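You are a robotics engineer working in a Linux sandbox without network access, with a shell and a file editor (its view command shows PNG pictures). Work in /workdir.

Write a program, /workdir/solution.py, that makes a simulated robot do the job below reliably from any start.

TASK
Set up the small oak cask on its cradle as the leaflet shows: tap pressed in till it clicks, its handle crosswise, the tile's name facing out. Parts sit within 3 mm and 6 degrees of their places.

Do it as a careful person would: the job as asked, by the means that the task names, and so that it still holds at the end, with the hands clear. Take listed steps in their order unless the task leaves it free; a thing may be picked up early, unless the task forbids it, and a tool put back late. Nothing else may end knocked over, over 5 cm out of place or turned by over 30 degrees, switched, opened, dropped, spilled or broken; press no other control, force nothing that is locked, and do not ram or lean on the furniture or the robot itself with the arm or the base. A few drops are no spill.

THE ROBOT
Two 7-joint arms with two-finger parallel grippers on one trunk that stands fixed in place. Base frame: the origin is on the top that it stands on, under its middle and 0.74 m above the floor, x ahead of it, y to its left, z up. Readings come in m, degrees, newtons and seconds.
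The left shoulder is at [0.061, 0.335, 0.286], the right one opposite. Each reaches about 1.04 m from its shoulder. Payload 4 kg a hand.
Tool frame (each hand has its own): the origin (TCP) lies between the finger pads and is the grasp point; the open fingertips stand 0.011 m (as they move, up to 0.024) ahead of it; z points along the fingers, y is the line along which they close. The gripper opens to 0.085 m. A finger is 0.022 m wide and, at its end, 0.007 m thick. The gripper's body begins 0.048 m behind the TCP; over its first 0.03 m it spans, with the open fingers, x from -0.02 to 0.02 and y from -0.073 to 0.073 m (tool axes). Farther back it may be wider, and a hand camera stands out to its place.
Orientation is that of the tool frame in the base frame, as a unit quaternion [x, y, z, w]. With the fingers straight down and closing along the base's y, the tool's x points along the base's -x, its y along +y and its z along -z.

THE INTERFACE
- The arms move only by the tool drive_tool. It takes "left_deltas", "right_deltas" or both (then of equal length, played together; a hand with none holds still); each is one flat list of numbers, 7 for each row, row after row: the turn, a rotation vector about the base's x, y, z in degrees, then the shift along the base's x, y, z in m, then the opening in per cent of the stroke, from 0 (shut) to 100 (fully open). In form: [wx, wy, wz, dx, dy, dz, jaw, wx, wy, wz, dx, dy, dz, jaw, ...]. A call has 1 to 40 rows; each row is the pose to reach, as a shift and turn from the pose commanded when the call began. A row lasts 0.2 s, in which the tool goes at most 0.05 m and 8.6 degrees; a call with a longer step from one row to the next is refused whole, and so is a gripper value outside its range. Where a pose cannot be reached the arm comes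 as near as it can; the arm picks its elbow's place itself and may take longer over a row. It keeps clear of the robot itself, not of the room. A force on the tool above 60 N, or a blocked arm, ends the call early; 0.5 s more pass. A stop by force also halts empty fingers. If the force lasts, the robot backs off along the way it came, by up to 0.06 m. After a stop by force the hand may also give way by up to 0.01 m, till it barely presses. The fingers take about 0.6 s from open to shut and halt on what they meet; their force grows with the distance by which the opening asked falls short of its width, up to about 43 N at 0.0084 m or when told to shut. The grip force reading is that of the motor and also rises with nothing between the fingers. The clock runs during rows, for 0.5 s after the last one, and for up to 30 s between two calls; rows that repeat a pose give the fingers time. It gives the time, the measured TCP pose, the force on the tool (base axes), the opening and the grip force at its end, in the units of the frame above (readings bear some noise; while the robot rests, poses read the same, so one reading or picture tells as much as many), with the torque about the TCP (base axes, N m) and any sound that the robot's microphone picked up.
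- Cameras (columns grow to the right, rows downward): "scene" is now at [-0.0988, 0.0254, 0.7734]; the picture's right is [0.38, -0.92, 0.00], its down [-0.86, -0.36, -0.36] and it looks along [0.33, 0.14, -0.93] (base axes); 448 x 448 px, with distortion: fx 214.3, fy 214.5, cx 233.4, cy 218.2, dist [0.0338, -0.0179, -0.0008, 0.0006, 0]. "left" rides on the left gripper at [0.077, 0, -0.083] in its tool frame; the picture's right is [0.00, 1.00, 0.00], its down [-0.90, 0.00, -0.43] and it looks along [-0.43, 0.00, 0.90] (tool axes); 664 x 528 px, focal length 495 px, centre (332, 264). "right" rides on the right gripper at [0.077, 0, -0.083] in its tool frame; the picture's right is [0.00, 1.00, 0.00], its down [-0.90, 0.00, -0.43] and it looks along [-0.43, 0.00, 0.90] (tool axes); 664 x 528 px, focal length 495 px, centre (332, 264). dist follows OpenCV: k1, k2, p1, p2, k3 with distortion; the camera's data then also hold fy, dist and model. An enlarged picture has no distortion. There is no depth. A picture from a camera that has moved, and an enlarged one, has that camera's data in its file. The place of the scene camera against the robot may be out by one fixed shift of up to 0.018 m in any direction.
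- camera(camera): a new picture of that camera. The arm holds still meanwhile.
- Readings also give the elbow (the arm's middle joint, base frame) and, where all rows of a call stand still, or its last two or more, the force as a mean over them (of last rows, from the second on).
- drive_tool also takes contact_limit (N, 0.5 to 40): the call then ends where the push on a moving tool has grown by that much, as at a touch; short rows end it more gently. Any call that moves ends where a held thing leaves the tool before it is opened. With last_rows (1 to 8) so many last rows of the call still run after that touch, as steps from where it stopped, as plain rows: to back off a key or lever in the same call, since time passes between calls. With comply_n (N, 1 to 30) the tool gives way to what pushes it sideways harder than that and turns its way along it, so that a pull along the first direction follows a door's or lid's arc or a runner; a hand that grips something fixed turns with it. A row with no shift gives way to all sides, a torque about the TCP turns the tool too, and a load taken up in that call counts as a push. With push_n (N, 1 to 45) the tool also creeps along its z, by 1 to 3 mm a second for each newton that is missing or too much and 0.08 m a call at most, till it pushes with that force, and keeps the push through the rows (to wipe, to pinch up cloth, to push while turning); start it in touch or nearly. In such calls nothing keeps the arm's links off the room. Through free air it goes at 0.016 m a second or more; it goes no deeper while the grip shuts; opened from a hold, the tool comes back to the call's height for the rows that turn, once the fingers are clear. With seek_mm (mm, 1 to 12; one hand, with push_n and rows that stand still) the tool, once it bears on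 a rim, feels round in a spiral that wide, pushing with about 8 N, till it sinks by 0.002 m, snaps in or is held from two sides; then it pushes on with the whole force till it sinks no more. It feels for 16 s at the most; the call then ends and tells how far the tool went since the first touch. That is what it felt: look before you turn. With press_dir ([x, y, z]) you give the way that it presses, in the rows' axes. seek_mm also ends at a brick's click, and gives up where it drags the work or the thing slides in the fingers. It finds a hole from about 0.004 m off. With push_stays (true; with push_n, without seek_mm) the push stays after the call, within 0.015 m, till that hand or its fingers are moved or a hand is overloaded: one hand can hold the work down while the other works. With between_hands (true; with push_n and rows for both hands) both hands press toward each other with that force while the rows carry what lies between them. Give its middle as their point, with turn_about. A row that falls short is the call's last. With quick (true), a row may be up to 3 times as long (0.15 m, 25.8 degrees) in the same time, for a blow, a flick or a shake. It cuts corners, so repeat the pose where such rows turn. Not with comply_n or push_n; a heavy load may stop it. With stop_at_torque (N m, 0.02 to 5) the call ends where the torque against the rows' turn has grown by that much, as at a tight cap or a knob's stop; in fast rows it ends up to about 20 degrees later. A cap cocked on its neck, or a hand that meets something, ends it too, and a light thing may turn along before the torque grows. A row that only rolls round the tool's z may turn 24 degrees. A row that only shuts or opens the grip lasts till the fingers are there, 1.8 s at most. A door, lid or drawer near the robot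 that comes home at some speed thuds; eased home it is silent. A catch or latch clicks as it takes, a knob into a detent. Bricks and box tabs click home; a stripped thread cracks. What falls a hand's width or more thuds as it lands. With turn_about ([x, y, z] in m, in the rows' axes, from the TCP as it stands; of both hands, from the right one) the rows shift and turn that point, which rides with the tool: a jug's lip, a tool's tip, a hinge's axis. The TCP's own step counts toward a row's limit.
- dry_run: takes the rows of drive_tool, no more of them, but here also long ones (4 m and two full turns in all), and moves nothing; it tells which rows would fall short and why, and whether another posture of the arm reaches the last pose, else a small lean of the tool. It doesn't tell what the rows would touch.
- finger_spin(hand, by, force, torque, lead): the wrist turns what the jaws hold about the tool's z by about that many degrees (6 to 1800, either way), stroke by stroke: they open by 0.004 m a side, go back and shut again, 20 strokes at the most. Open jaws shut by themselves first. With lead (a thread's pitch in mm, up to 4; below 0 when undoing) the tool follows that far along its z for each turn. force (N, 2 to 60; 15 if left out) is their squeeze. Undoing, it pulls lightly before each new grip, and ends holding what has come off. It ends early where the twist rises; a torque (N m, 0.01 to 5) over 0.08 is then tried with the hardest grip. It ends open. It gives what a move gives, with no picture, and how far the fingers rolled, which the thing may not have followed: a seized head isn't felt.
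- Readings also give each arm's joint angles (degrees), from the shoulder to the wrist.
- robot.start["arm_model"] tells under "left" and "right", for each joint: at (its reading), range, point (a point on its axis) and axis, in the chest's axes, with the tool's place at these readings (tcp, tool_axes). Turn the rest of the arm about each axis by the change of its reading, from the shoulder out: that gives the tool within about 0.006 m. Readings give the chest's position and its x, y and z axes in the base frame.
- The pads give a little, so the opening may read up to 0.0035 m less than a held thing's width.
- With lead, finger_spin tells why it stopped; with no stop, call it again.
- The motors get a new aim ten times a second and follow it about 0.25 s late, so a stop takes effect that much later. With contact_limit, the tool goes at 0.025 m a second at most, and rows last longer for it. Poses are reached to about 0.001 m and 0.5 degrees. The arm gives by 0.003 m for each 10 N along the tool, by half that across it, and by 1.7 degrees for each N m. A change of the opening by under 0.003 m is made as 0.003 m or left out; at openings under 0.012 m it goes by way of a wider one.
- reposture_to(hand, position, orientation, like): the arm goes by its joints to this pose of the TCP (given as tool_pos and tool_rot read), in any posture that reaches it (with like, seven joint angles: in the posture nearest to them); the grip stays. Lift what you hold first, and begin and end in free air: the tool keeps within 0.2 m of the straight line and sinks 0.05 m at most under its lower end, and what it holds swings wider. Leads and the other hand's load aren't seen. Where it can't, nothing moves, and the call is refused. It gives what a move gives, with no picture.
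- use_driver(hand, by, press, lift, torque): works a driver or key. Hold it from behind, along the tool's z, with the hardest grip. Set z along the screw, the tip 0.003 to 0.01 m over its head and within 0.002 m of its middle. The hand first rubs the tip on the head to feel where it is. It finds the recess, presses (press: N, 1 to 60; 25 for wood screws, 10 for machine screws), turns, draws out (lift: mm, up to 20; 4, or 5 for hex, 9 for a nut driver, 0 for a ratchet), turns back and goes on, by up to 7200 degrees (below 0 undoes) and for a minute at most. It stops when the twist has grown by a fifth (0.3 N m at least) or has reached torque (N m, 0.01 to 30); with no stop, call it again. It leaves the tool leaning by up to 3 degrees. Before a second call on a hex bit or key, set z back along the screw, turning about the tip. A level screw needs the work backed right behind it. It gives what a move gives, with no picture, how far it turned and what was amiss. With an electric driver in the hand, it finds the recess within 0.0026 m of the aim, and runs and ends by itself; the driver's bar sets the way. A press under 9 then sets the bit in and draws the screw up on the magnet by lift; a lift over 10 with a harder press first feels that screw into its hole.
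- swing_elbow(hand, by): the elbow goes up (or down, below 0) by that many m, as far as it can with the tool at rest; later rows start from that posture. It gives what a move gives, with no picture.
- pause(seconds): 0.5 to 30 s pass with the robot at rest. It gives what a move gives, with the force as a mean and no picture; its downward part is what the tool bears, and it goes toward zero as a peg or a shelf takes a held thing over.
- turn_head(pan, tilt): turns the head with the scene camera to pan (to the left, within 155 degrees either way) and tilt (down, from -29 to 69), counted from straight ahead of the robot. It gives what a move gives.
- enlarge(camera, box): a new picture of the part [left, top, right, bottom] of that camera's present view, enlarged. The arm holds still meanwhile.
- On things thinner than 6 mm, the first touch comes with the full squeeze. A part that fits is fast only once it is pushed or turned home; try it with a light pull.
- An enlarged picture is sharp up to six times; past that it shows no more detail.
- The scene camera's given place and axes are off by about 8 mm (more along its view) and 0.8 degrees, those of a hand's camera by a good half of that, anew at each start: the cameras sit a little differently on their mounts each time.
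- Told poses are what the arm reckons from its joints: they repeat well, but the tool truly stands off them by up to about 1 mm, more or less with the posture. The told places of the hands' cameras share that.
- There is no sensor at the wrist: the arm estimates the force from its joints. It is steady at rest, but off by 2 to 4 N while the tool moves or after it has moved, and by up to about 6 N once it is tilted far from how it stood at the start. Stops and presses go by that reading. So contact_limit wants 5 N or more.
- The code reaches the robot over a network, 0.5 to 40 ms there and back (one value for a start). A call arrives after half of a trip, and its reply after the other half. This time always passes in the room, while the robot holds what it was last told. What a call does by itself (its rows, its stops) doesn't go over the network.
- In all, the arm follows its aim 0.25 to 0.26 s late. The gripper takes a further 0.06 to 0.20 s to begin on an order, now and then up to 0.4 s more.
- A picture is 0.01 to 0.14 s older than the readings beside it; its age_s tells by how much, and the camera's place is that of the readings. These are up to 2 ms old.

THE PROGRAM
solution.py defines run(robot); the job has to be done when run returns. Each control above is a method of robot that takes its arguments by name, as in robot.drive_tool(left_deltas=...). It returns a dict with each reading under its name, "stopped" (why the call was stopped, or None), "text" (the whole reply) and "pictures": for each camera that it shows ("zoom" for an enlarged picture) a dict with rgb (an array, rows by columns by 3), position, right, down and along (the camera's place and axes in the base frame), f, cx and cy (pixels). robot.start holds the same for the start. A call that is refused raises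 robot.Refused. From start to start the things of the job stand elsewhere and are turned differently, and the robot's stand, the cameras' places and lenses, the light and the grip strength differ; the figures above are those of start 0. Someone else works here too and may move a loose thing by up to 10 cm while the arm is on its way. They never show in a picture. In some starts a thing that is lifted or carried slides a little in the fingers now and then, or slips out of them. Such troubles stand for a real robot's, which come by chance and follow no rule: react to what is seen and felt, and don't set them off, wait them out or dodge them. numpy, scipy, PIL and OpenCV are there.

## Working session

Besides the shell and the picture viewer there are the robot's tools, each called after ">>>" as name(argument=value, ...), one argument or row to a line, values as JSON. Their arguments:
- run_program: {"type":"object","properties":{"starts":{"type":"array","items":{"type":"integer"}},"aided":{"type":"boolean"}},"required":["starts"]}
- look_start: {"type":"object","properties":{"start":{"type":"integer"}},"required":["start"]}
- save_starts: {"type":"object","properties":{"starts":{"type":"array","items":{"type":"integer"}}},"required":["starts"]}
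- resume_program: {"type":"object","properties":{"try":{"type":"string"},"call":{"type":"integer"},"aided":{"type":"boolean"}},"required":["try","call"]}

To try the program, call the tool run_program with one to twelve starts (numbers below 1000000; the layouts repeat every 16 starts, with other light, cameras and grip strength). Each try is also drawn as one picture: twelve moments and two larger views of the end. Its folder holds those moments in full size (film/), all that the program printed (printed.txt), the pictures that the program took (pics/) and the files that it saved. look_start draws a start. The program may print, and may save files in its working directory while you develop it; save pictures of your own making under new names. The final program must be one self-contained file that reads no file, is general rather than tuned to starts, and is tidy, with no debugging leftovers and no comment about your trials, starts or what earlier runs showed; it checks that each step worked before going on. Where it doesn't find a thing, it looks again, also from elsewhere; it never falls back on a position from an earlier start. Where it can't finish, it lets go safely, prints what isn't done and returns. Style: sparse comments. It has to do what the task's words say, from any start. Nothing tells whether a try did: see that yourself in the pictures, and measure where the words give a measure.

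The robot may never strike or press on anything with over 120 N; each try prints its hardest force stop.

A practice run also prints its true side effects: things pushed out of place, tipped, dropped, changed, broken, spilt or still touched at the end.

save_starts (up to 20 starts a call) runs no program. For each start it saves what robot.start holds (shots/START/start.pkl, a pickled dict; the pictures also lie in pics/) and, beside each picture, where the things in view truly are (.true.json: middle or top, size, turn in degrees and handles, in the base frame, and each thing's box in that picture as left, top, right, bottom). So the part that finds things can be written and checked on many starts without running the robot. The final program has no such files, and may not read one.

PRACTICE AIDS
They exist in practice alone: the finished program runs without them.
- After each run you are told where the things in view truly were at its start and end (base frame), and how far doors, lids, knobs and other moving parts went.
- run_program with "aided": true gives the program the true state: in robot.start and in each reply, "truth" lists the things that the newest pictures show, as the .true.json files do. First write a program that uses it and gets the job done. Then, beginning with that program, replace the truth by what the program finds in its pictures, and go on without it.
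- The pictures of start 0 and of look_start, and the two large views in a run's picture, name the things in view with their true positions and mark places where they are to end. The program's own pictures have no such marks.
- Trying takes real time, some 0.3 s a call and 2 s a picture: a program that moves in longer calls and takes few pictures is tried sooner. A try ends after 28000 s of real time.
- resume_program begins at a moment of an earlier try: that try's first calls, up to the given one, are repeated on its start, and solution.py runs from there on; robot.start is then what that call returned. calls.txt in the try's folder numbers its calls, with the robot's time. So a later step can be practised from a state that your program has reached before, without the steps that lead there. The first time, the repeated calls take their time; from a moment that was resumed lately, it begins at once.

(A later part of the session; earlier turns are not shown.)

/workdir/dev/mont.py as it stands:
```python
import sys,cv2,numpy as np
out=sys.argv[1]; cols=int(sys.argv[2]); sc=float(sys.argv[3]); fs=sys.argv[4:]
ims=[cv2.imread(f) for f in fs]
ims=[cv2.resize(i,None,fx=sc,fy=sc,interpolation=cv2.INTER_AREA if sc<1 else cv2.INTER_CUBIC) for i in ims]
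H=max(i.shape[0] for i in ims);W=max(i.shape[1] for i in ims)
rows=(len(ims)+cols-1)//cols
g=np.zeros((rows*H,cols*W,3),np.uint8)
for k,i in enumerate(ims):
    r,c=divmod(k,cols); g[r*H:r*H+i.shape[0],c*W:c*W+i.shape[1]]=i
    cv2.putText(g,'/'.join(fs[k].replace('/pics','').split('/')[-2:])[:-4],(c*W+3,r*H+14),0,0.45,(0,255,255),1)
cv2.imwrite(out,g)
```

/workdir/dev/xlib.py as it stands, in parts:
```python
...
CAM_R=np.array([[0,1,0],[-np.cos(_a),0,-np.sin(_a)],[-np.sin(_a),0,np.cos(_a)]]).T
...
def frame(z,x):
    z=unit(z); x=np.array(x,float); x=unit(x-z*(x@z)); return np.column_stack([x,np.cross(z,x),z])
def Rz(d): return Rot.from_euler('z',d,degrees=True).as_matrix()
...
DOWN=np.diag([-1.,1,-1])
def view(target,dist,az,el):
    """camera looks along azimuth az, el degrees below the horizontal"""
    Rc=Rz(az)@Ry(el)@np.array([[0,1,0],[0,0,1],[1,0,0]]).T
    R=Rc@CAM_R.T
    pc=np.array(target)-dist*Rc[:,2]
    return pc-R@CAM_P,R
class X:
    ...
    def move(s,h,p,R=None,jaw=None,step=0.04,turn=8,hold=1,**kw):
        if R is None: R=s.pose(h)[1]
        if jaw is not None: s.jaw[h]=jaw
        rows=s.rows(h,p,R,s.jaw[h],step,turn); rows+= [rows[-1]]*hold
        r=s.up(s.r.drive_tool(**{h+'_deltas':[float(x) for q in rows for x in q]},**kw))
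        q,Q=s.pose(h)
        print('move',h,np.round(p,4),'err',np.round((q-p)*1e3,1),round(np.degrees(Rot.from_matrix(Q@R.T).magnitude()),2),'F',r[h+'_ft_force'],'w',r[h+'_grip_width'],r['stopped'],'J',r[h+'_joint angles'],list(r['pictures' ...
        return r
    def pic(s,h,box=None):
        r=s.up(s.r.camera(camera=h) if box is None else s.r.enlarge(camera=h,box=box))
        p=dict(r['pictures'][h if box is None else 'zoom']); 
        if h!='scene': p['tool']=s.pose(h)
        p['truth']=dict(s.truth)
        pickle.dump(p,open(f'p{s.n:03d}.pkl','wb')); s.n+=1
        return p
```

View /workdir/dev/m.png

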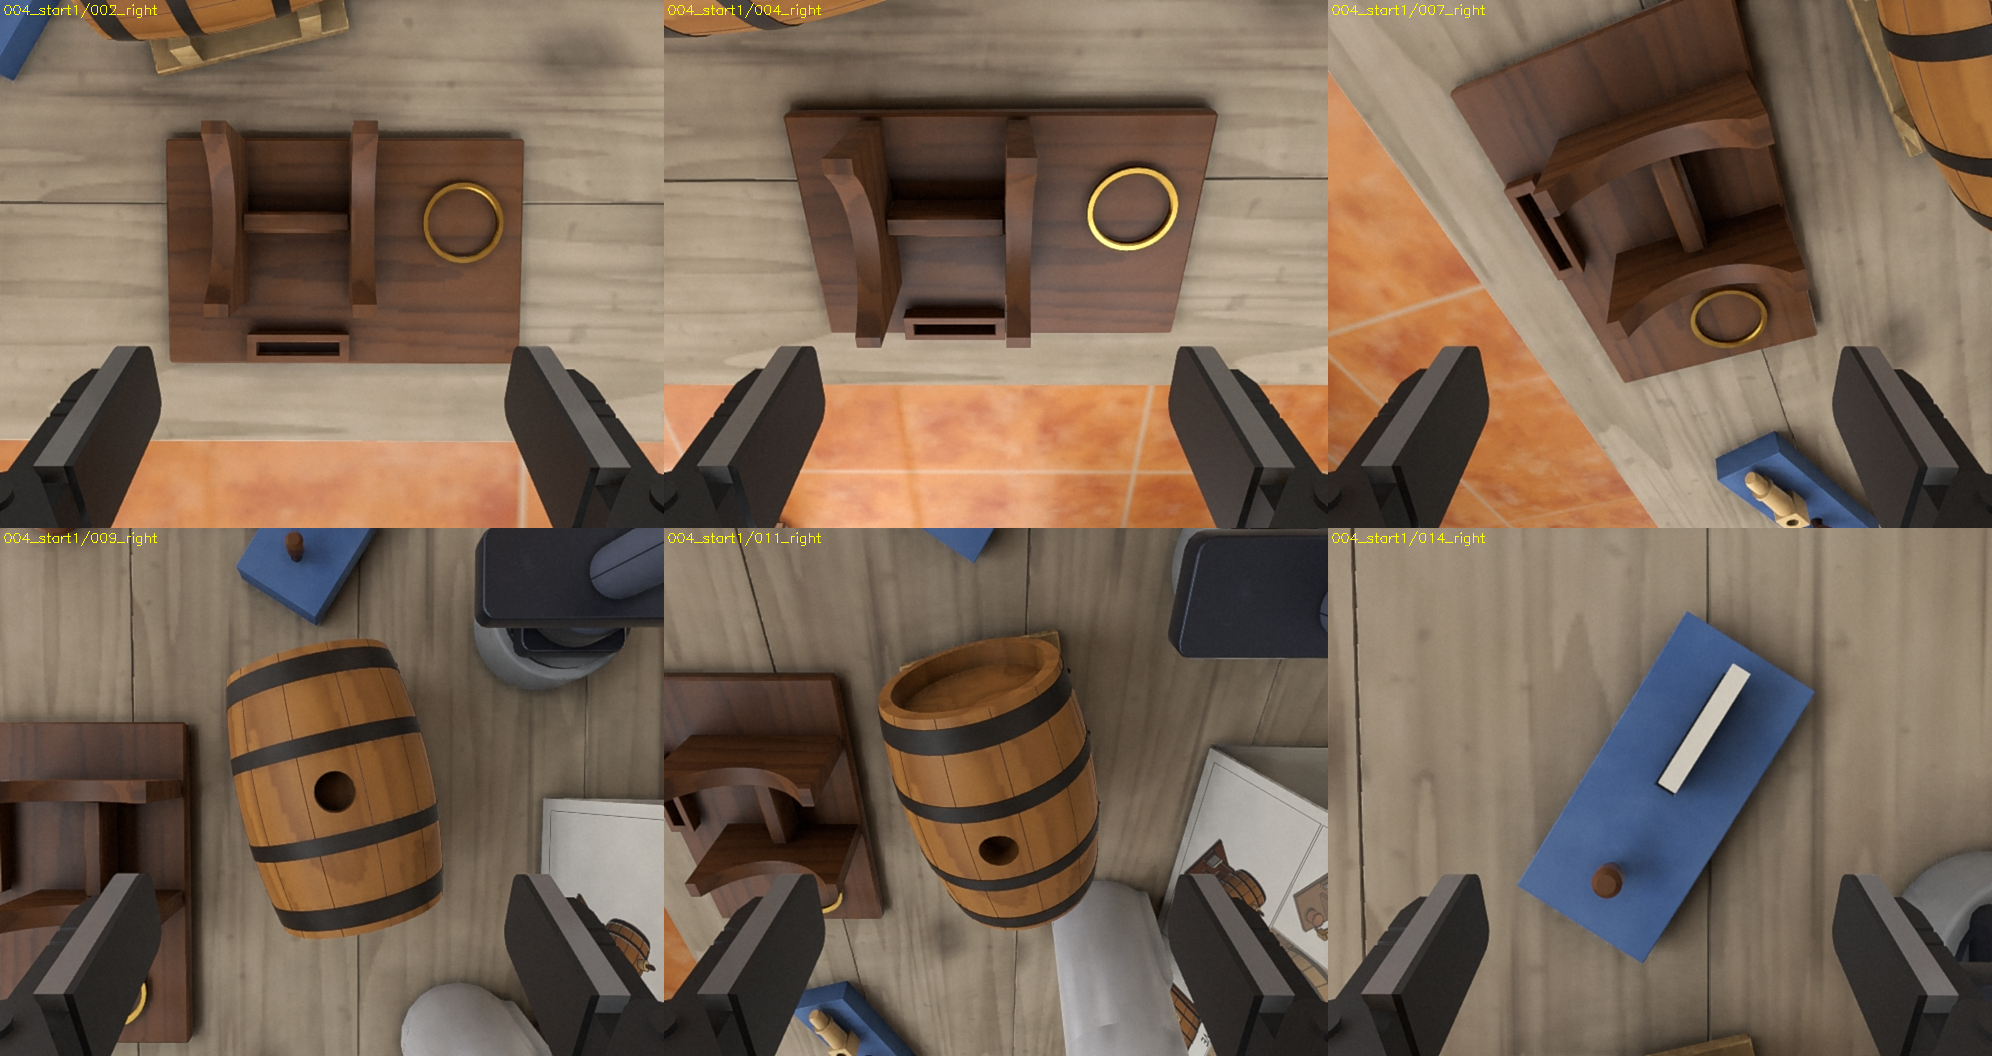

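View /workdir/dev/m2.png

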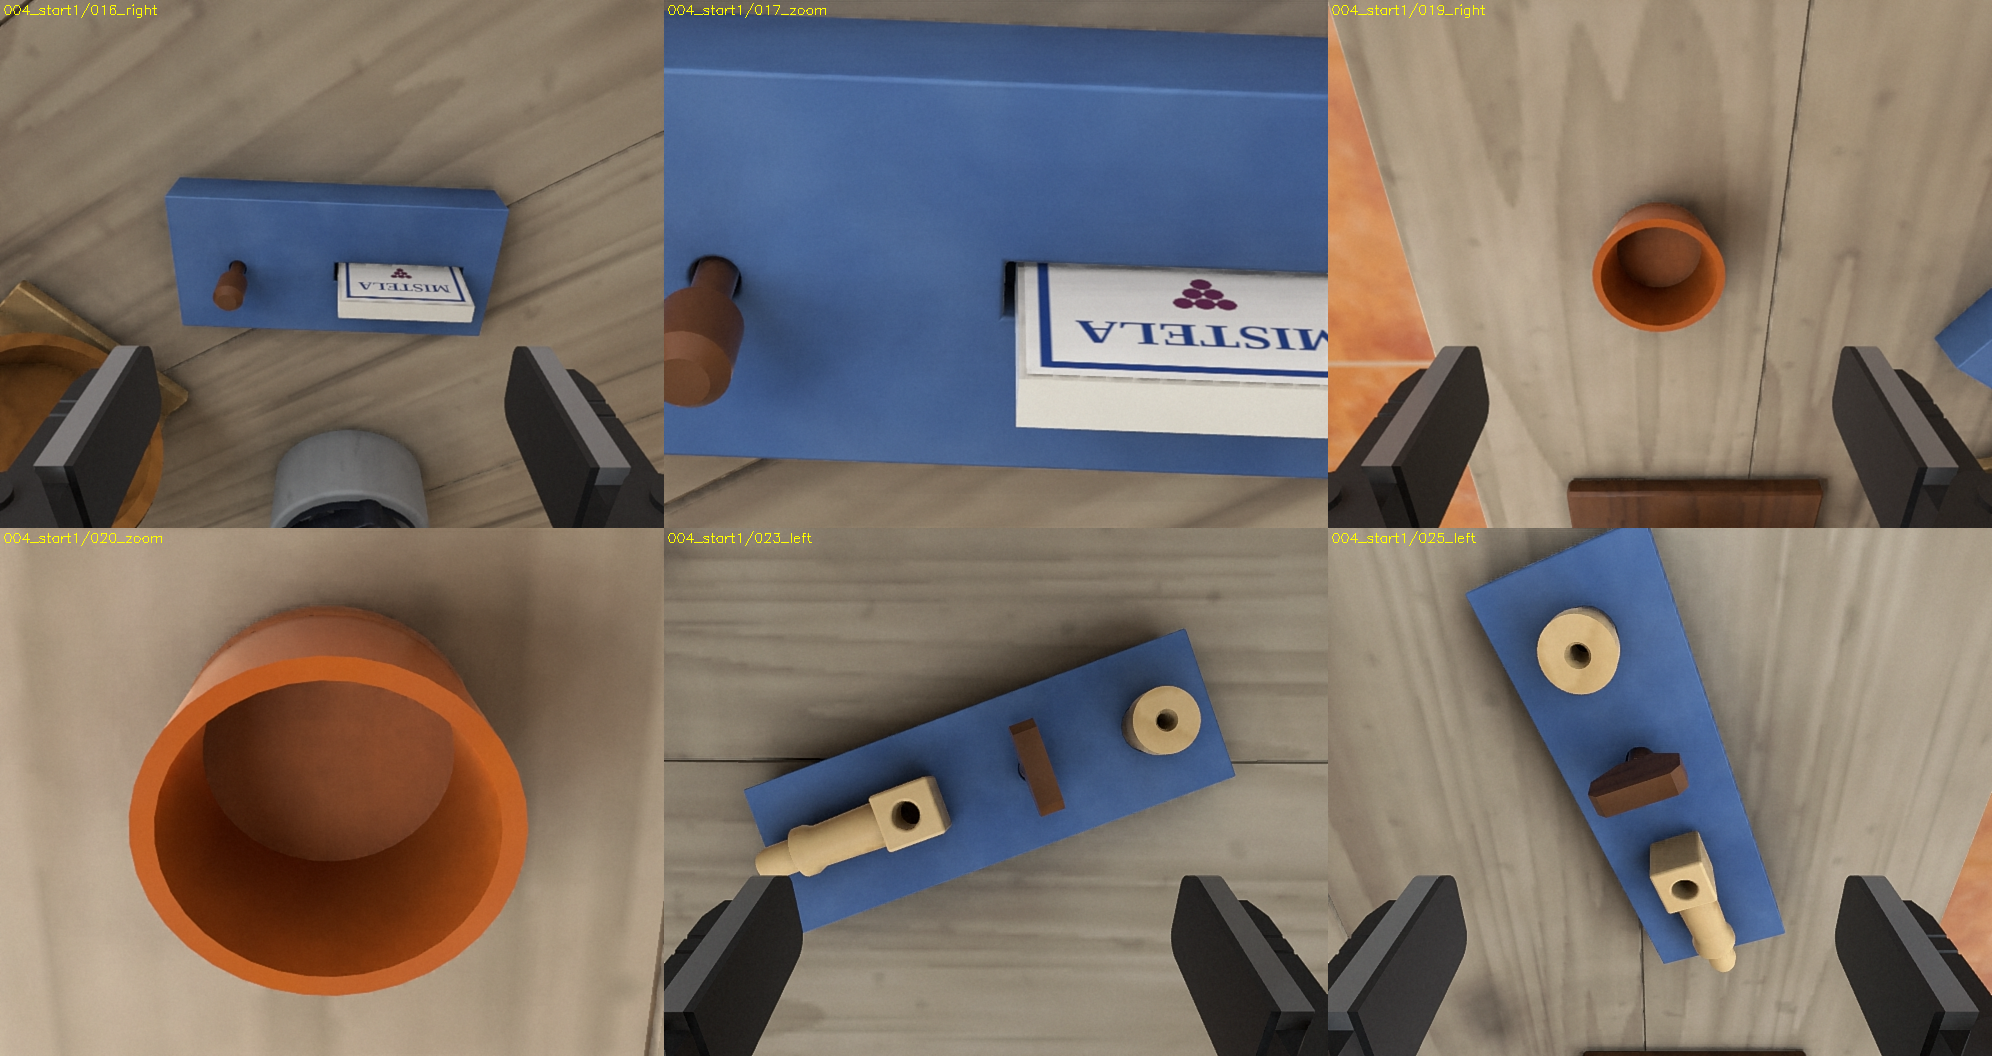

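View /workdir/dev/m3.png

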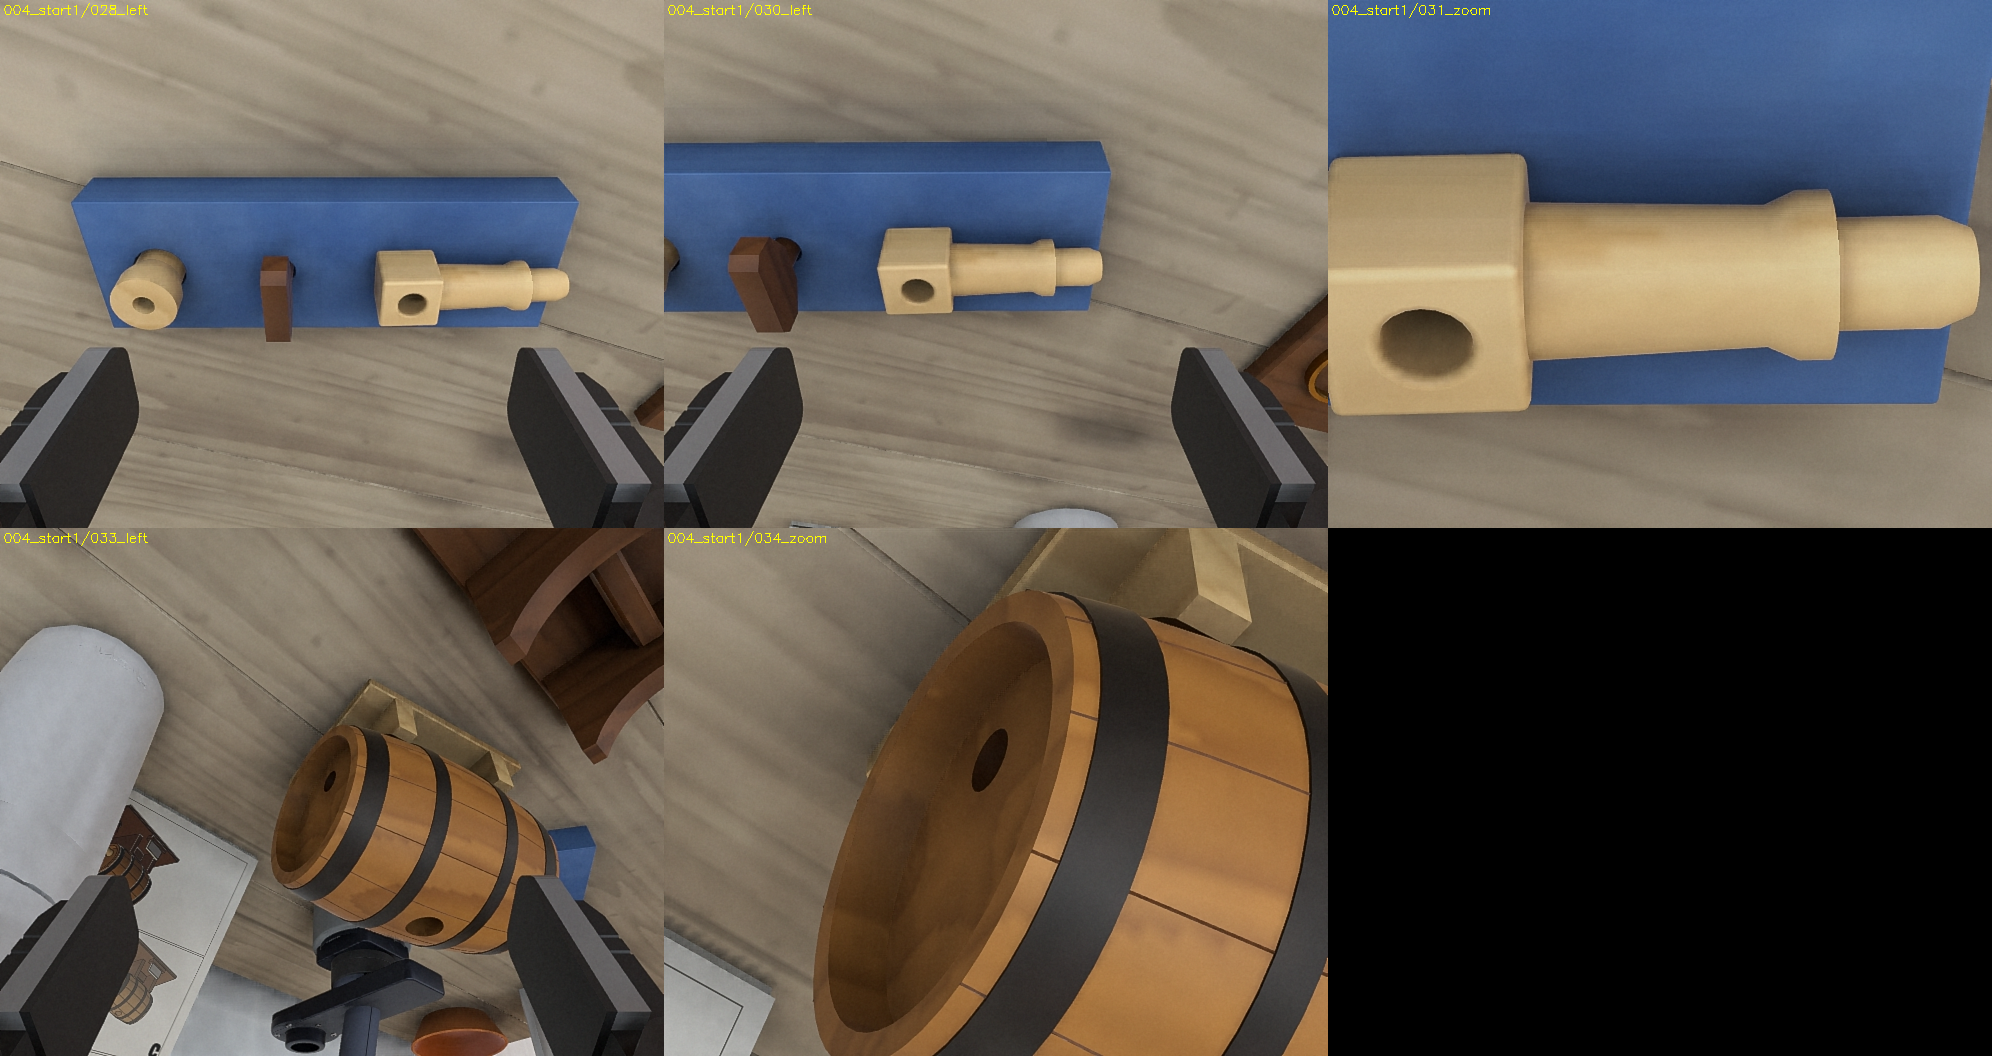

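```bash
cd /workdir; cat > dev/e2.py <<'E'
def run(robot):
    x=X(robot); T=x.truth
    print(robot.start['truth'])
    p=robot.start['pictures']['scene']
    def zoom(P,r):
        d=np.array(P)-p['position']; z=d@p['along']
        u,v=p['cx']+p['f']*(d@p['right'])/z, p['cy']+p['f']*(d@p['down'])/z; h=p['f']*r/z
        x.pic('scene',[int(max(0,u-h)),int(max(0,v-h)),int(min(447,u+h)),int(min(447,v+h))])
    x.move('left',[0.45,0.7,0.3],DOWN)
    zoom([0.03,0,0.1],0.14)
    zoom([0.256,0.2,0.04],0.14)
    zoom([0.053,0.16,0.07],0.12)
    x.move('right',[0.38,0.03,0.15],DOWN)
    zoom([0.38,0.03,0.24],0.15)
    x.move('right',[0.38,0.03,0.15],Rz(90)@DOWN,jaw=0,hold=4)
    zoom([0.38,0.03,0.24],0.15)
    x.pic('right')
    x.move('right',[0.38,0.03,0.3],Rz(90)@DOWN,jaw=100)
    x.move('right',*view([-0.13,0.3,0.13],0.45,140,45))
    x.pic('right')
    x.pic('right',[166,132,498,396])
    x.pic('right',[300,50,632,314])
    x.move('left',*view([-0.13,0.4,0.13],0.45,-150,42))
    x.pic('left')
    x.pic('left',[166,132,498,396])
E
cat dev/xlib.py dev/e2.py > solution.py
```

```text
(no output)
```

>>> run_program(
  starts=[7],
  aided=true,
)

```text
start 7: the program ran to its end; ended at 17 s after 17 calls; force stops 0; side effects: none; picture: runs/005_start7/film.png
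truly, at the start (base frame, m): cask cradle middle [0.256, 0.202, 0.042], turned 90.0 degrees; name tile middle [0.167, -0.083, 0.034], turned 88.0 degrees; drip cup middle [0.304, -0.044, 0.015], turned 69.0 degrees; small oak cask middle [0.053, 0.16, 0.074], turned -159.0 degrees; tap handle middle [0.198, 0.466, 0.032], turned 127.0 degrees; cask bung middle [0.165, 0.51, 0.031], turned 127.0 degrees; vent peg middle [0.169, -0.008, 0.033], turned 88.0 degrees; wooden tap middle [0.248, 0.4, 0.028], turned -143.0 degrees; tap holder middle [0.21, 0.45, 0.012], turned 127.0 degrees; tile holder middle [0.168, -0.053, 0.012], turned 88.0 degrees
truly, at the end (base frame, m): cask cradle middle [0.256, 0.202, 0.042], turned 90.0 degrees; name tile middle [0.167, -0.083, 0.034], turned 88.0 degrees; drip cup middle [0.304, -0.044, 0.015], turned 69.0 degrees; small oak cask middle [0.053, 0.16, 0.074], turned -159.0 degrees; tap handle middle [0.198, 0.466, 0.032], turned 127.0 degrees; vent peg middle [0.169, -0.008, 0.033], turned 88.0 degrees; wooden tap middle [0.248, 0.4, 0.028], turned -143.0 degrees; cask chock middle [0.053, 0.16, 0.02], turned 111.0 degrees; tap holder middle [0.21, 0.45, 0.012], turned 127.0 degrees; cask leaflet middle [-0.174, 0.332, 0.133], turned 88.0 degrees
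[{'name': 'cask cradle', 'centre': [0.256, 0.202, 0.042], 'size': [0.255, 0.162, 0.083], 'yaw': 90.0, 'tilt': 0, 'foot_top_z': [0.0, 0.083]}, {'name': 'name tile', 'centre': [0.167, -0.083, 0.034], 'size': [0.056, 0.008, 0.04], 'yaw': 88.0, 'tilt': 0, 'foot_top_z': [0.014, 0.054]}, {'name': 'drip cup', 'centre': [0.304, -0.044, 0.015], 'size': [0.054, 0.054, 0.03], 'yaw': 69.0, 'tilt': 0, 'foot_top_z': [0.0, 0.03]}, {'name': 'small oak cask', 'centre': [0.053, 0.16, 0.074], 'size': [0.124, 0.124, 0.16], 'yaw': -159.0, 'tilt': 90, 'foot_top_z': [0.012, 0.136]}, {'name': 'tap handle', 'centre': [0.198, 0.466, 0.032], 'size': [0.01, 0.038, 0.044], 'yaw': 127.0, 'tilt': 0, 'foot_top_z': [0.01, 0.054]}, {'name': 'cask bung', 'centre': [0.165, 0.51, 0.031], 'size': [0.027, 0.027, 0.034], 'yaw': 127.0, 'tilt': 0, 'foot_top_z': [0.014, 0.048]}, {'name': 'vent peg', 'centre': [0.169, -0.008, 0.033], 'size': [0.013, 0.013, 0.039], 'yaw': 88.0, 'tilt': 0, 'foot_top_z': [0.013, 0.052]}, {'name': 'wooden tap', 'centre': [0.248, 0.4, 0.028], 'size': [0.024, 0.04, 0.081], 'yaw': -143.0, 'tilt': 88, 'foot_top_z': [0.006, 0.049]}, {'name': 'tap holder', 'centre': [0.21, 0.45, 0.012], 'size': [0.21, 0.07, 0.024], 'yaw': 127.0, 'tilt': 0, 'foot_top_z': [0.0, 0.024]}, {'name': 'tile holder', 'centre': [0.168, -0.053, 0.012], 'size': [0.15, 0.07, 0.024], 'yaw': 88.0, 'tilt': 0, 'foot_top_z': [0.0, 0.024]}]
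move left [0.45 0.7  0.3 ] err [-0.2  0.2 -0.6] 0.11 F [-0.5, -1.0, 0.5] w 0.085 None J [-22.6, 35.7, 42.2, 64.6, -23.2, 87.6, -120.0] []
move right [0.38 0.03 0.15] err [-0.5 -0.9 -0.5] 0.0 F [-1.7, 2.3, -0.8] w 0.085 None J [46.9, 32.4, -1.9, 93.1, 1.2, 54.6, 130.7] []
move right [0.38 0.03 0.15] err [0.3 0.6 0.7] 0.36 F [-0.6, 0.3, -0.2] w 0.0 None J [10.1, 57.9, -77.7, 91.2, 57.3, 78.9, 175.2] []
move right [0.38 0.03 0.3 ] err [ 0.4 -0.3 -0.7] 0.2 F [-2.6, -0.2, -2.8] w 0.0846 None J [12.1, 58.2, -100.8, 75.2, 60.7, 106.8, 175.4] []
move right [0.0369 0.1599 0.3957] err [-0.8  0.3  0.1] 0.14 F [-1.0, 0.9, -1.4] w 0.0846 None J [55.3, 67.0, -134.5, 74.1, 75.5, 117.1, 175.1] []
move left [0.0705 0.5158 0.3839] err [0.6 0.1 0.4] 0.13 F [0.8, -0.3, -0.8] w 0.085 None J [-38.2, -6.9, 23.6, 102.6, 14.6, 103.1, 32.1] []
```

```bash
cd /workdir; python3 dev/mont.py dev/m.png 3 1.3 $(ls runs/005_start7/pics/*.png | sed -n 4,8p);python3 dev/mont.py dev/m2.png 3 1 $(ls runs/005_start7/pics/*.png | sed -n 9,14p)
```

```text
(no output)
```

View /workdir/dev/m.png

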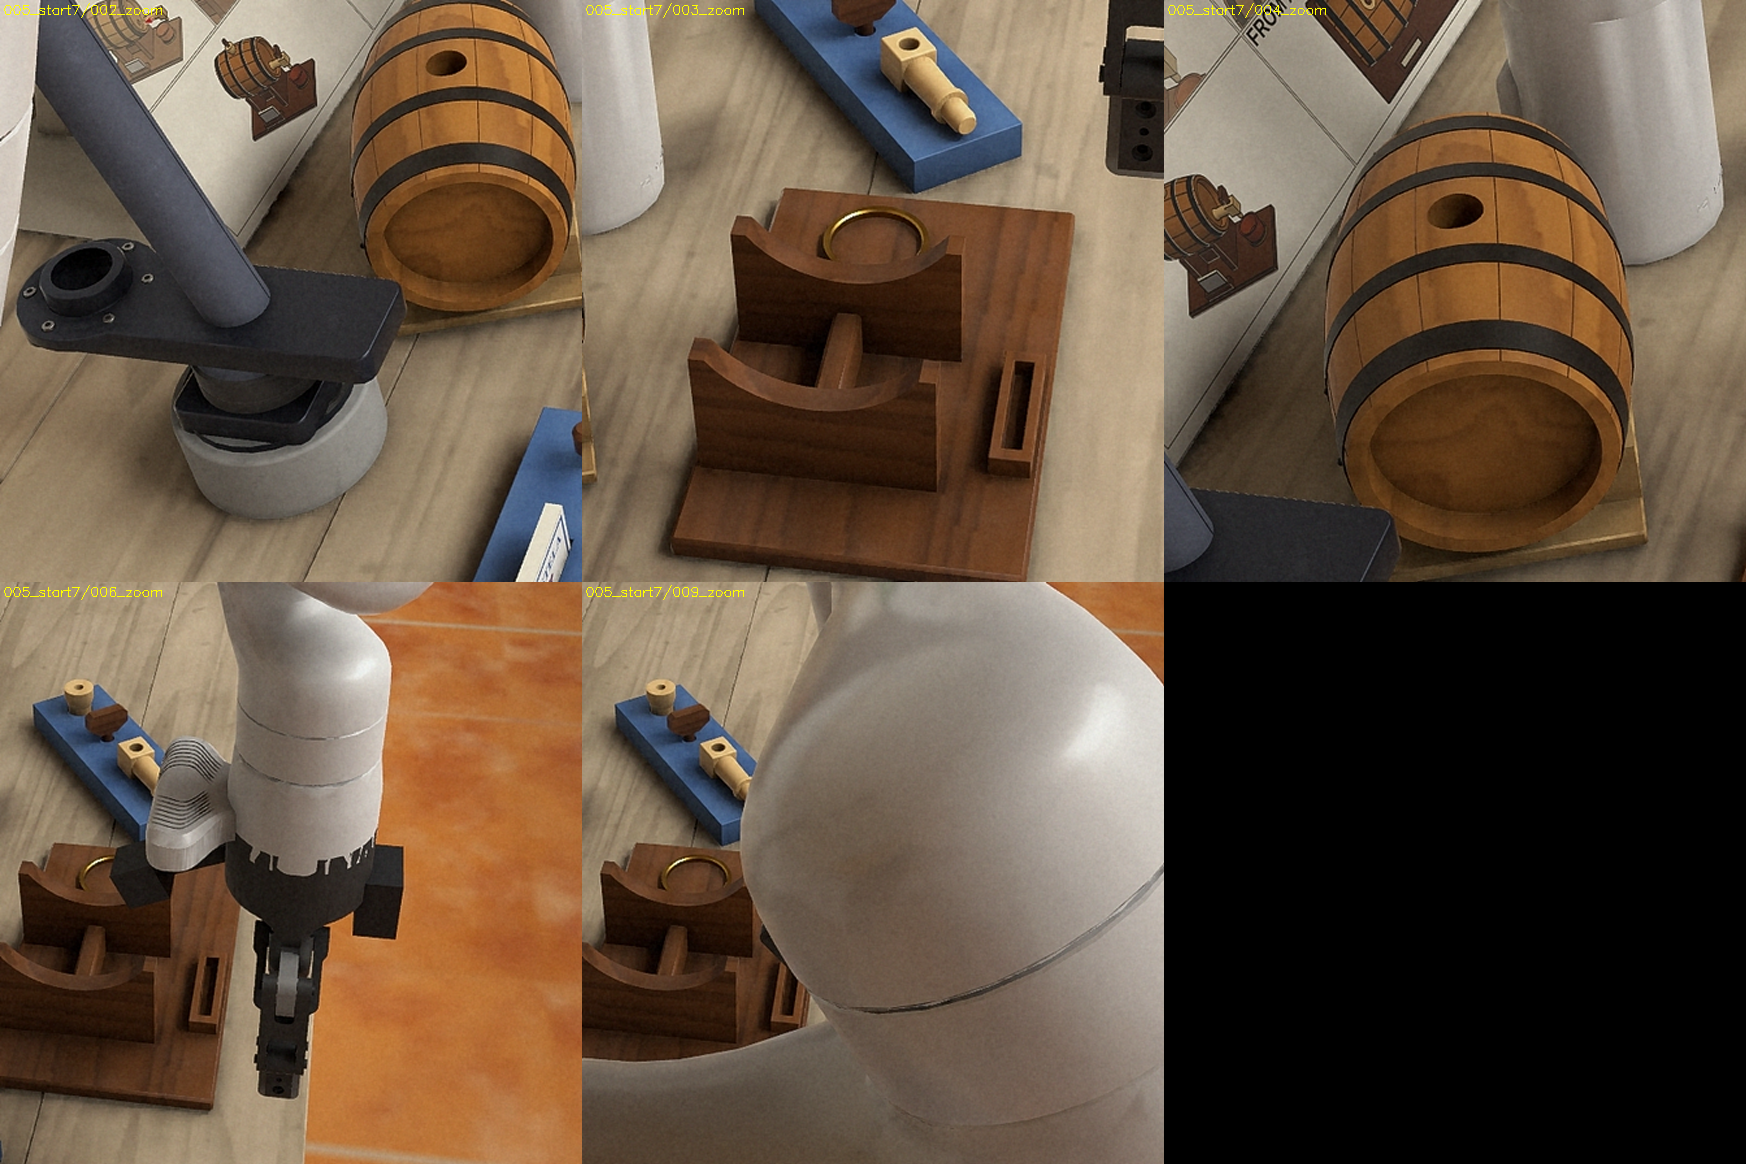

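View /workdir/dev/m2.png

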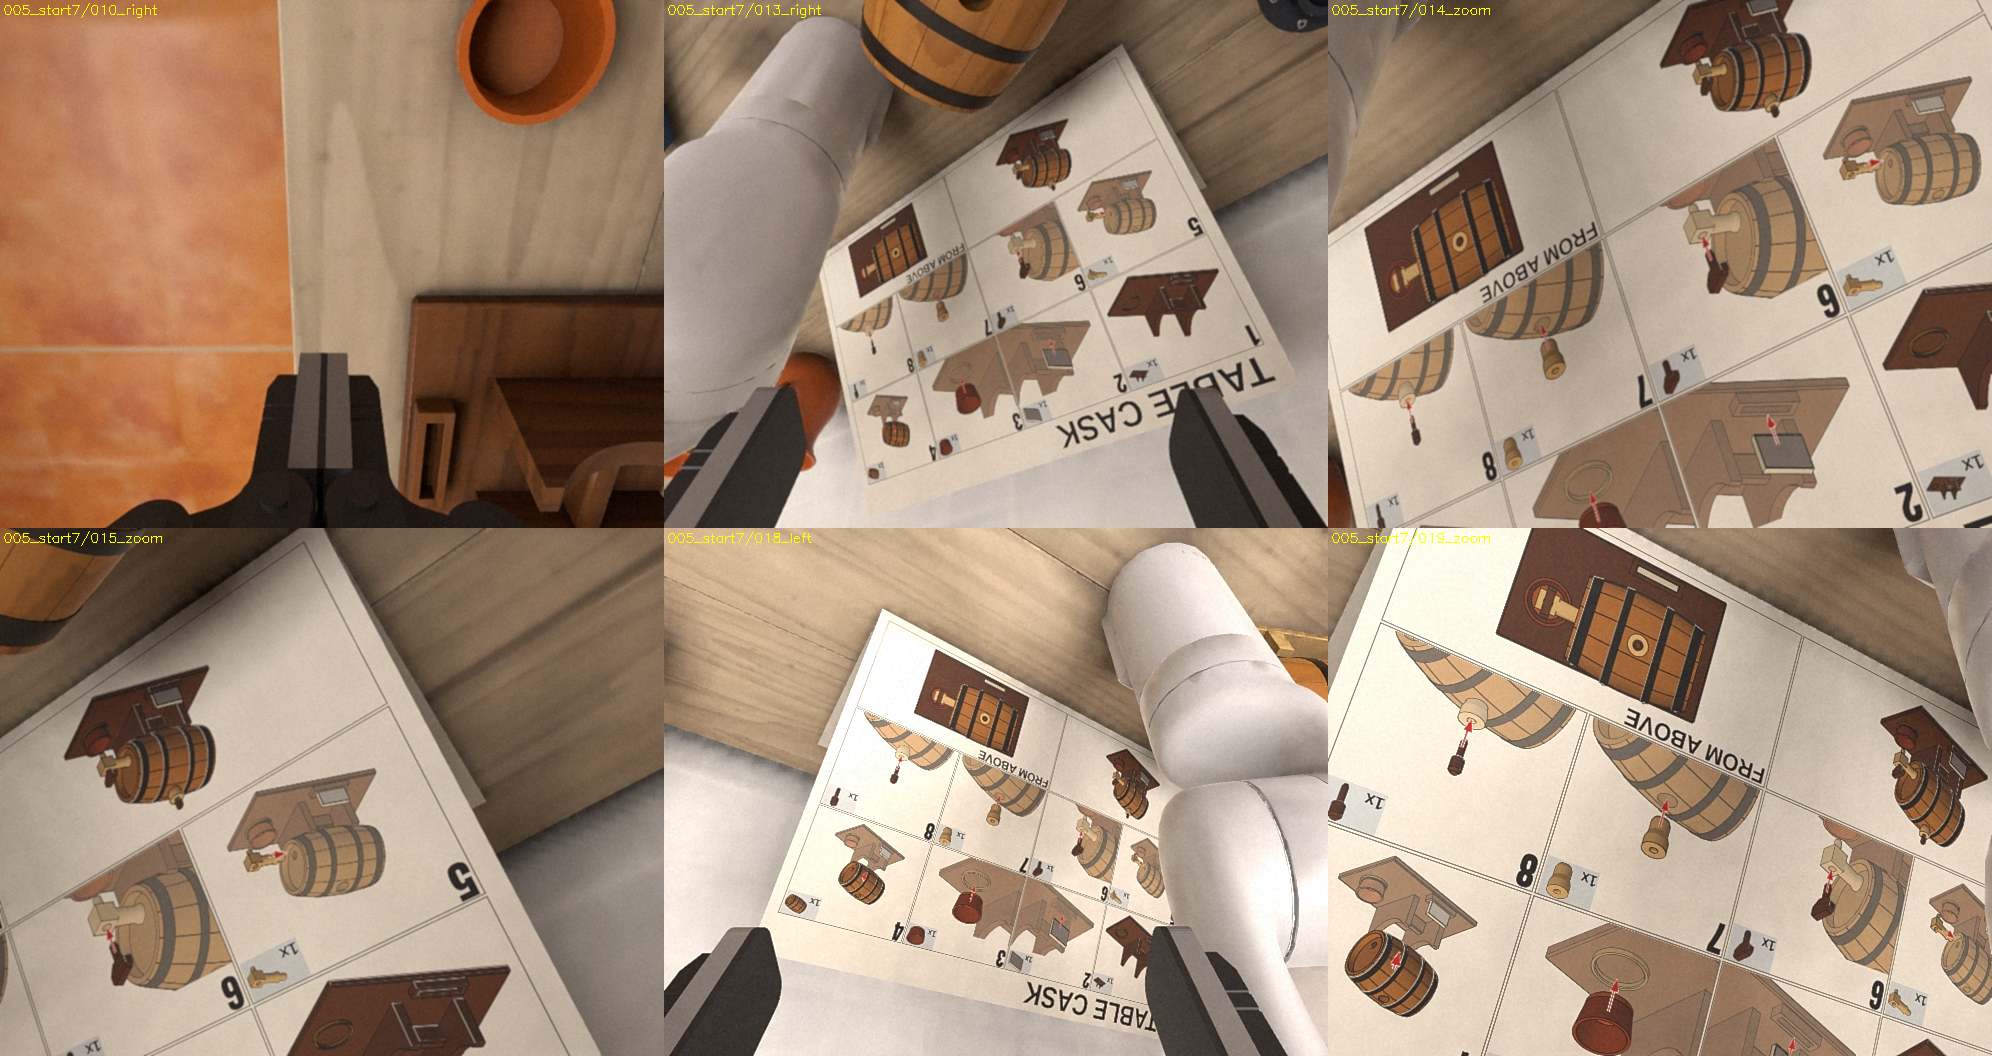

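```bash
cd /workdir; cat > dev/kin.py <<'E'
class Kin:
    def __init__(s,start,h):
        m=start['arm_model'][h]
        C=np.array(start['chest axes']).T; o=np.array(start['chest position'])
        s.at=np.array(m['at']); s.lo,s.hi=np.array(m['range']).T
        s.pt=np.array(m['point'])@C.T+o; s.ax=np.array(m['axis'])@C.T; s.ax/=np.linalg.norm(s.ax,axis=1)[:,None]
        s.tcp=C@m['tcp']+o; s.R=Rot.from_matrix(C@np.array(m['tool_axes']).T).as_matrix()
        s.K=np.array([np.cross(np.eye(3),a) for a in s.ax]); s.K2=s.K@s.K
    def fk(s,q):
        a=np.radians(q-s.at); E=np.eye(3)+np.sin(a)[:,None,None]*s.K+(1-np.cos(a))[:,None,None]*s.K2
        R=np.eye(3); t=np.zeros(3); P=np.empty((7,3)); A=np.empty((7,3))
        for i in range(7):
            P[i]=R@s.pt[i]+t; A[i]=R@s.ax[i]; R=R@E[i]; t=P[i]-R@s.pt[i]
        return R@s.tcp+t,R@s.R,P,A
    def ik(s,p,R,q,margin=3,it=60):
        q=np.array(q,float)
        for _ in range(it):
            t,Q,P,A=s.fk(q)
            e=np.r_[p-t,0.3*Rot.from_matrix(R@Q.T).as_rotvec()]
            if np.linalg.norm(e)<2e-4: return q
            J=np.vstack([np.cross(A,t-P).T,0.3*A.T])
            for _ in range(2):
                d=np.degrees(J.T@np.linalg.solve(J@J.T+1e-4*np.eye(6),e))
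                d*=min(1,20/np.abs(d).max())
                out=((q+d>s.hi-margin)&(q>s.hi-margin-.1))|((q+d<s.lo+margin)&(q<s.lo+margin+.1))
                if not out.any(): break
                J[:,out]=0
            q=np.clip(q+d,s.lo+margin,s.hi-margin)
        return None
E
cat > dev/t1.py <<'E'
exec(open('dev/xlib.py').read()); exec(open('dev/kin.py').read())
st=pickle.load(open('shots/1/start.pkl','rb'))
k=Kin(st,'right'); print(k.fk(np.array([16.1, 88.2, -129.0, 130.8, 61.3, 112.7, 175.6]))[0],[0.1948,-0.1014,0.1431])
print(k.fk(np.array([67.7, 50.0, -38.5, 45.5, 26.6, 114.9, 175.4]))[0],[ 0.159 , 0.1513, 0.287 ])
k=Kin(st,'left'); print(k.fk(np.array([-38.2, -0.1, -31.6, 125.0, -12.4, 70.8, -32.6]))[0],[0.2381,0.2841,0.2336])
for h in ['left','right']:
    k=Kin(st,h); t,R,P,A=k.fk(np.zeros(7)); print(h,np.round(t,4),np.round(R,2),np.round(P,4),np.round(A,2),sep='\n')
k=Kin(st,'right')
rng=np.random.default_rng(0)
th=13; a=Rz(th)@[0,1,0]
for psi in (0,15,30,45):
  for sg in (1,-1):
    z=Rz(psi)@a; R=frame(z,sg*np.cross(z,[0,0,1])); p=np.array([0.159,0.125,0.1215])-0.09*a
    S=[]
    for i in range(30):
        q=k.ik(p,R,rng.uniform(k.lo,k.hi))
        if q is not None: S.append((k.fk(q)[2][3][2],q))
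    S.sort(key=lambda s:-s[0]); print(psi,sg,len(S),[(round(z,2),np.round(q).tolist()) for z,q in S[:2]])
E
python3 dev/t1.py
```

```text
[ 0.19583076 -0.1007688   0.143706  ] [0.1948, -0.1014, 0.1431]
[0.15904184 0.15204536 0.28636427] [0.159, 0.1513, 0.287]
[0.2376226  0.28425705 0.23450813] [0.2381, 0.2841, 0.2336]
left
[0.0598 0.3286 1.3307]
[[-1. -0. -0.]
 [ 0. -1. -0.]
 [-0. -0.  1.]]
[[0.06   0.33   0.1577]
 [0.06   0.3354 0.286 ]
 [0.0599 0.3417 0.4965]
 [0.0599 0.3353 0.7068]
 [0.06   0.329  0.9153]
 [0.0599 0.3288 1.0212]
 [0.0598 0.3286 1.1887]]
[[ 0.  0. -1.]
 [ 0.  1.  0.]
 [-0. -0.  1.]
 [ 0.  1.  0.]
 [-0.  0.  1.]
 [ 0.  1.  0.]
 [-0. -0.  1.]]
right
[ 0.0598 -0.3287  1.3307]
[[-1. -0. -0.]
 [ 0. -1.  0.]
 [-0.  0.  1.]]
[[ 0.06   -0.33    0.1577]
 [ 0.06   -0.3354  0.286 ]
 [ 0.06   -0.3418  0.4964]
 [ 0.0599 -0.3354  0.7068]
 [ 0.0599 -0.329   0.9152]
 [ 0.0599 -0.3288  1.0212]
 [ 0.0599 -0.3287  1.1887]]
[[ 0.  0.  1.]
 [-0.  1.  0.]
 [-0. -0. -1.]
 [-0.  1. -0.]
 [ 0.  0. -1.]
 [ 0.  1.  0.]
 [ 0. -0. -1.]]
0 1 9 [(np.float64(0.35), [14.0, 82.0, -5.0, 142.0, -95.0, 88.0, 134.0]), (np.float64(0.34), [-149.0, -83.0, -161.0, 142.0, -88.0, 114.0, 132.0])]
0 -1 10 [(np.float64(0.35), [19.0, 81.0, -0.0, 142.0, 86.0, -94.0, 133.0]), (np.float64(0.21), [-23.0, 101.0, -44.0, 141.0, 76.0, -32.0, 145.0])]
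15 1 17 [(np.float64(0.38), [-144.0, -76.0, -154.0, 130.0, -81.0, 113.0, 116.0]), (np.float64(0.34), [-10.0, 83.0, -35.0, 129.0, -72.0, 47.0, 103.0])]
15 -1 17 [(np.float64(0.41), [28.0, 73.0, 10.0, 130.0, -83.0, 98.0, -66.0]), (np.float64(0.39), [-147.0, -75.0, -159.0, 130.0, -81.0, 109.0, -65.0])]
30 1 19 [(np.float64(0.43), [-153.0, -70.0, -170.0, 117.0, 111.0, -96.0, -81.0]), (np.float64(0.42), [-171.0, -71.0, 166.0, 117.0, 119.0, -75.0, -89.0])]
30 -1 17 [(np.float64(0.43), [22.0, 69.0, -2.0, 117.0, 110.0, -86.0, 95.0]), (np.float64(0.43), [29.0, 70.0, 8.0, 117.0, -72.0, 95.0, -82.0])]
45 1 13 [(np.float64(0.42), [-167.0, -72.0, 163.0, 104.0, -49.0, 81.0, 76.0]), (np.float64(0.42), [-141.0, -71.0, -159.0, 103.0, -65.0, 111.0, 92.0])]
45 -1 21 [(np.float64(0.43), [-161.0, -70.0, 172.0, 104.0, 127.0, -88.0, 80.0]), (np.float64(0.43), [37.0, 70.0, 12.0, 104.0, -65.0, 103.0, -91.0])]<string>:24: RuntimeWarning: divide by zero encountered in scalar divide
```

```bash
cd /workdir; cat > dev/t2.py <<'E'
exec(open('dev/xlib.py').read())
import glob
np.set_printoptions(precision=4,suppress=True,linewidth=200)
def show(tag,p,t,R):
    Rc=np.column_stack([p['right'],p['down'],p['along']])
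    print(tag,1e3*R.T@(p['position']-t),Rot.from_matrix(CAM_R.T@R.T@Rc).as_rotvec(degrees=True),p['f'],p['cx'],p['cy'],p.get('age_s'))
for f in sorted(glob.glob('runs/00[45]*/p*.pkl')):
    p=pickle.load(open(f,'rb'))
    if 'tool' in p: show(f,p,*p['tool'])
for s in range(8):
    d=pickle.load(open(f'shots/{s}/start.pkl','rb'))
    for h in ['left','right']:
        show((s,h),d['pictures'][h],np.array(d[h+'_tool_pos']),Rot.from_quat(d[h+'_tool_rot']).as_matrix())
E
python3 dev/t2.py
```

```text
runs/004_start1/p000.pkl [ 76.5295   0.2118 -83.7512] [-0.0795 -0.0763 -0.0189] 494.7 332.0 264.0 0.115
runs/004_start1/p001.pkl [ 76.4822   0.1797 -83.4519] [-0.1313 -0.0735 -0.0198] 494.7 332.0 264.0 0.117
runs/004_start1/p002.pkl [ 76.2083  -0.2444 -83.6035] [ 0.0879 -0.2159 -0.0678] 494.7 332.0 264.0 0.098
runs/004_start1/p003.pkl [ 76.716   -0.4622 -83.476 ] [ 0.1513 -0.1233  0.0747] 494.7 332.0 264.0 0.106
runs/004_start1/p004.pkl [ 76.5934  -0.4906 -83.4271] [ 0.0778 -0.1089 -0.0687] 494.7 332.0 264.0 0.111
runs/004_start1/p005.pkl [ 77.0689  -0.623  -83.4935] [ 0.0885 -0.0901  0.0436] 494.7 332.0 264.0 0.122
runs/004_start1/p006.pkl [ 77.5908  -0.2732 -83.3861] [ 0.1065 -0.0041  0.0431] 494.7 332.0 264.0 0.1
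runs/004_start1/p007.pkl [ 77.5412  -0.36   -83.3822] [0.1187 0.0108 0.0548] 1484.0 332.0 264.0 0.096
runs/004_start1/p008.pkl [ 76.427   -0.7831 -83.5152] [ 0.1427  0.0155 -0.1122] 494.7 332.0 264.0 0.109
runs/004_start1/p009.pkl [ 76.3273  -0.7827 -83.5073] [ 0.1374  0.0105 -0.1257] 1484.0 332.0 264.0 0.106
runs/004_start1/p010.pkl [ 76.7167   0.1256 -82.2002] [-0.1731 -0.1326  0.0868] 494.7 332.0 264.0 0.113
runs/004_start1/p011.pkl [ 76.7243  -0.2512 -82.2472] [-0.0908  0.0719  0.017 ] 494.7 332.0 264.0 0.119
runs/004_start1/p012.pkl [ 76.5611  -0.2343 -82.2986] [0.1008 0.1348 0.0586] 494.7 332.0 264.0 0.099
runs/004_start1/p013.pkl [ 76.576   -0.1568 -82.1103] [0.1177 0.0538 0.1777] 494.7 332.0 264.0 0.109
runs/004_start1/p014.pkl [ 76.576   -0.1568 -82.1103] [0.1163 0.0609 0.184 ] 1484.0 332.0 264.0 0.096
runs/004_start1/p015.pkl [ 76.8501  -0.1571 -82.1713] [0.0406 0.1215 0.0994] 494.7 332.0 264.0 0.102
runs/004_start1/p016.pkl [ 76.8829  -0.157  -82.0768] [0.0336 0.1235 0.1015] 1484.0 332.0 264.0 0.122
runs/005_start7/p005.pkl [ 78.1005  -0.0057 -83.4997] [-0.0245  0.0698 -0.1399] 494.7 332.0 264.0 0.054
runs/005_start7/p006.pkl [ 77.4443   0.4071 -83.9249] [-0.0385  0.1221 -0.0986] 494.7 332.0 264.0 0.04
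runs/005_start7/p007.pkl [ 77.5163   0.3427 -83.9506] [-0.0447  0.1148 -0.0939] 989.3 332.0 264.0 0.047
runs/005_start7/p008.pkl [ 77.5163   0.3427 -83.9506] [-0.0483  0.1098 -0.087 ] 989.3 64.0 428.0 0.043
runs/005_start7/p009.pkl [ 77.366   -0.4979 -81.8994] [-0.0664  0.1708 -0.0981] 494.7 332.0 264.0 0.026
runs/005_start7/p010.pkl [ 77.366   -0.4979 -81.8994] [-0.0731  0.1726 -0.1051] 989.3 332.0 264.0 0.022
(0, 'left') [ 77.3  -0.1 -81.9] [-0.0195  0.103   0.0233] 494.7 332.0 264.0 0.033
(0, 'right') [ 76.0328  -0.4    -83.6522] [-0.0153  0.1096  0.0099] 494.7 332.0 264.0 0.038
(1, 'left') [ 77.1      0.035  -82.5002] [-0.1195 -0.0579  0.0158] 494.7 332.0 264.0 0.11
(1, 'right') [ 76.3   0.2 -83.6] [-0.1144 -0.0748 -0.0411] 494.7 332.0 264.0 0.114
(2, 'left') [ 76.9   0.3 -81.8] [-0.0119 -0.0243  0.0002] 494.7 332.0 264.0 0.139
(2, 'right') [ 76.5046  -0.994  -83.4   ] [-0.0502 -0.0438  0.0048] 494.7 332.0 264.0 0.105
(3, 'left') [ 76.6   0.3 -82.4] [ 0.0009  0.017  -0.0596] 494.7 332.0 264.0 0.131
(3, 'right') [ 76.9  -0.8 -83.7] [-0.0195  0.0348 -0.0342] 494.7 332.0 264.0 0.132
(4, 'left') [ 76.8356   0.2    -82.2538] [0.0719 0.1088 0.0639] 494.7 332.0 264.0 0.03
(4, 'right') [ 77.4  -0.6 -83.4] [0.0702 0.0518 0.0388] 494.7 332.0 264.0 0.034
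(5, 'left') [ 76.5      0.3644 -82.1994] [ 0.0085 -0.0089  0.0498] 494.7 332.0 264.0 0.038
(5, 'right') [ 77.4  -0.4 -83.5] [0.0189 0.04   0.0753] 494.7 332.0 264.0 0.036
(6, 'left') [ 77.5  -0.2 -82.1] [-0.0555 -0.076  -0.0357] 494.7 332.0 264.0 0.032
(6, 'right') [ 75.8997  -0.3866 -83.6994] [-0.0503 -0.0198 -0.0101] 494.7 332.0 264.0 0.023
(7, 'left') [ 77.    0.5 -81.9] [ 0.0394  0.0334 -0.1855] 494.7 332.0 264.0 0.052
(7, 'right') [ 76.7  -0.6 -83.9] [ 0.0189  0.0653 -0.0872] 494.7 332.0 264.0 0.025
```

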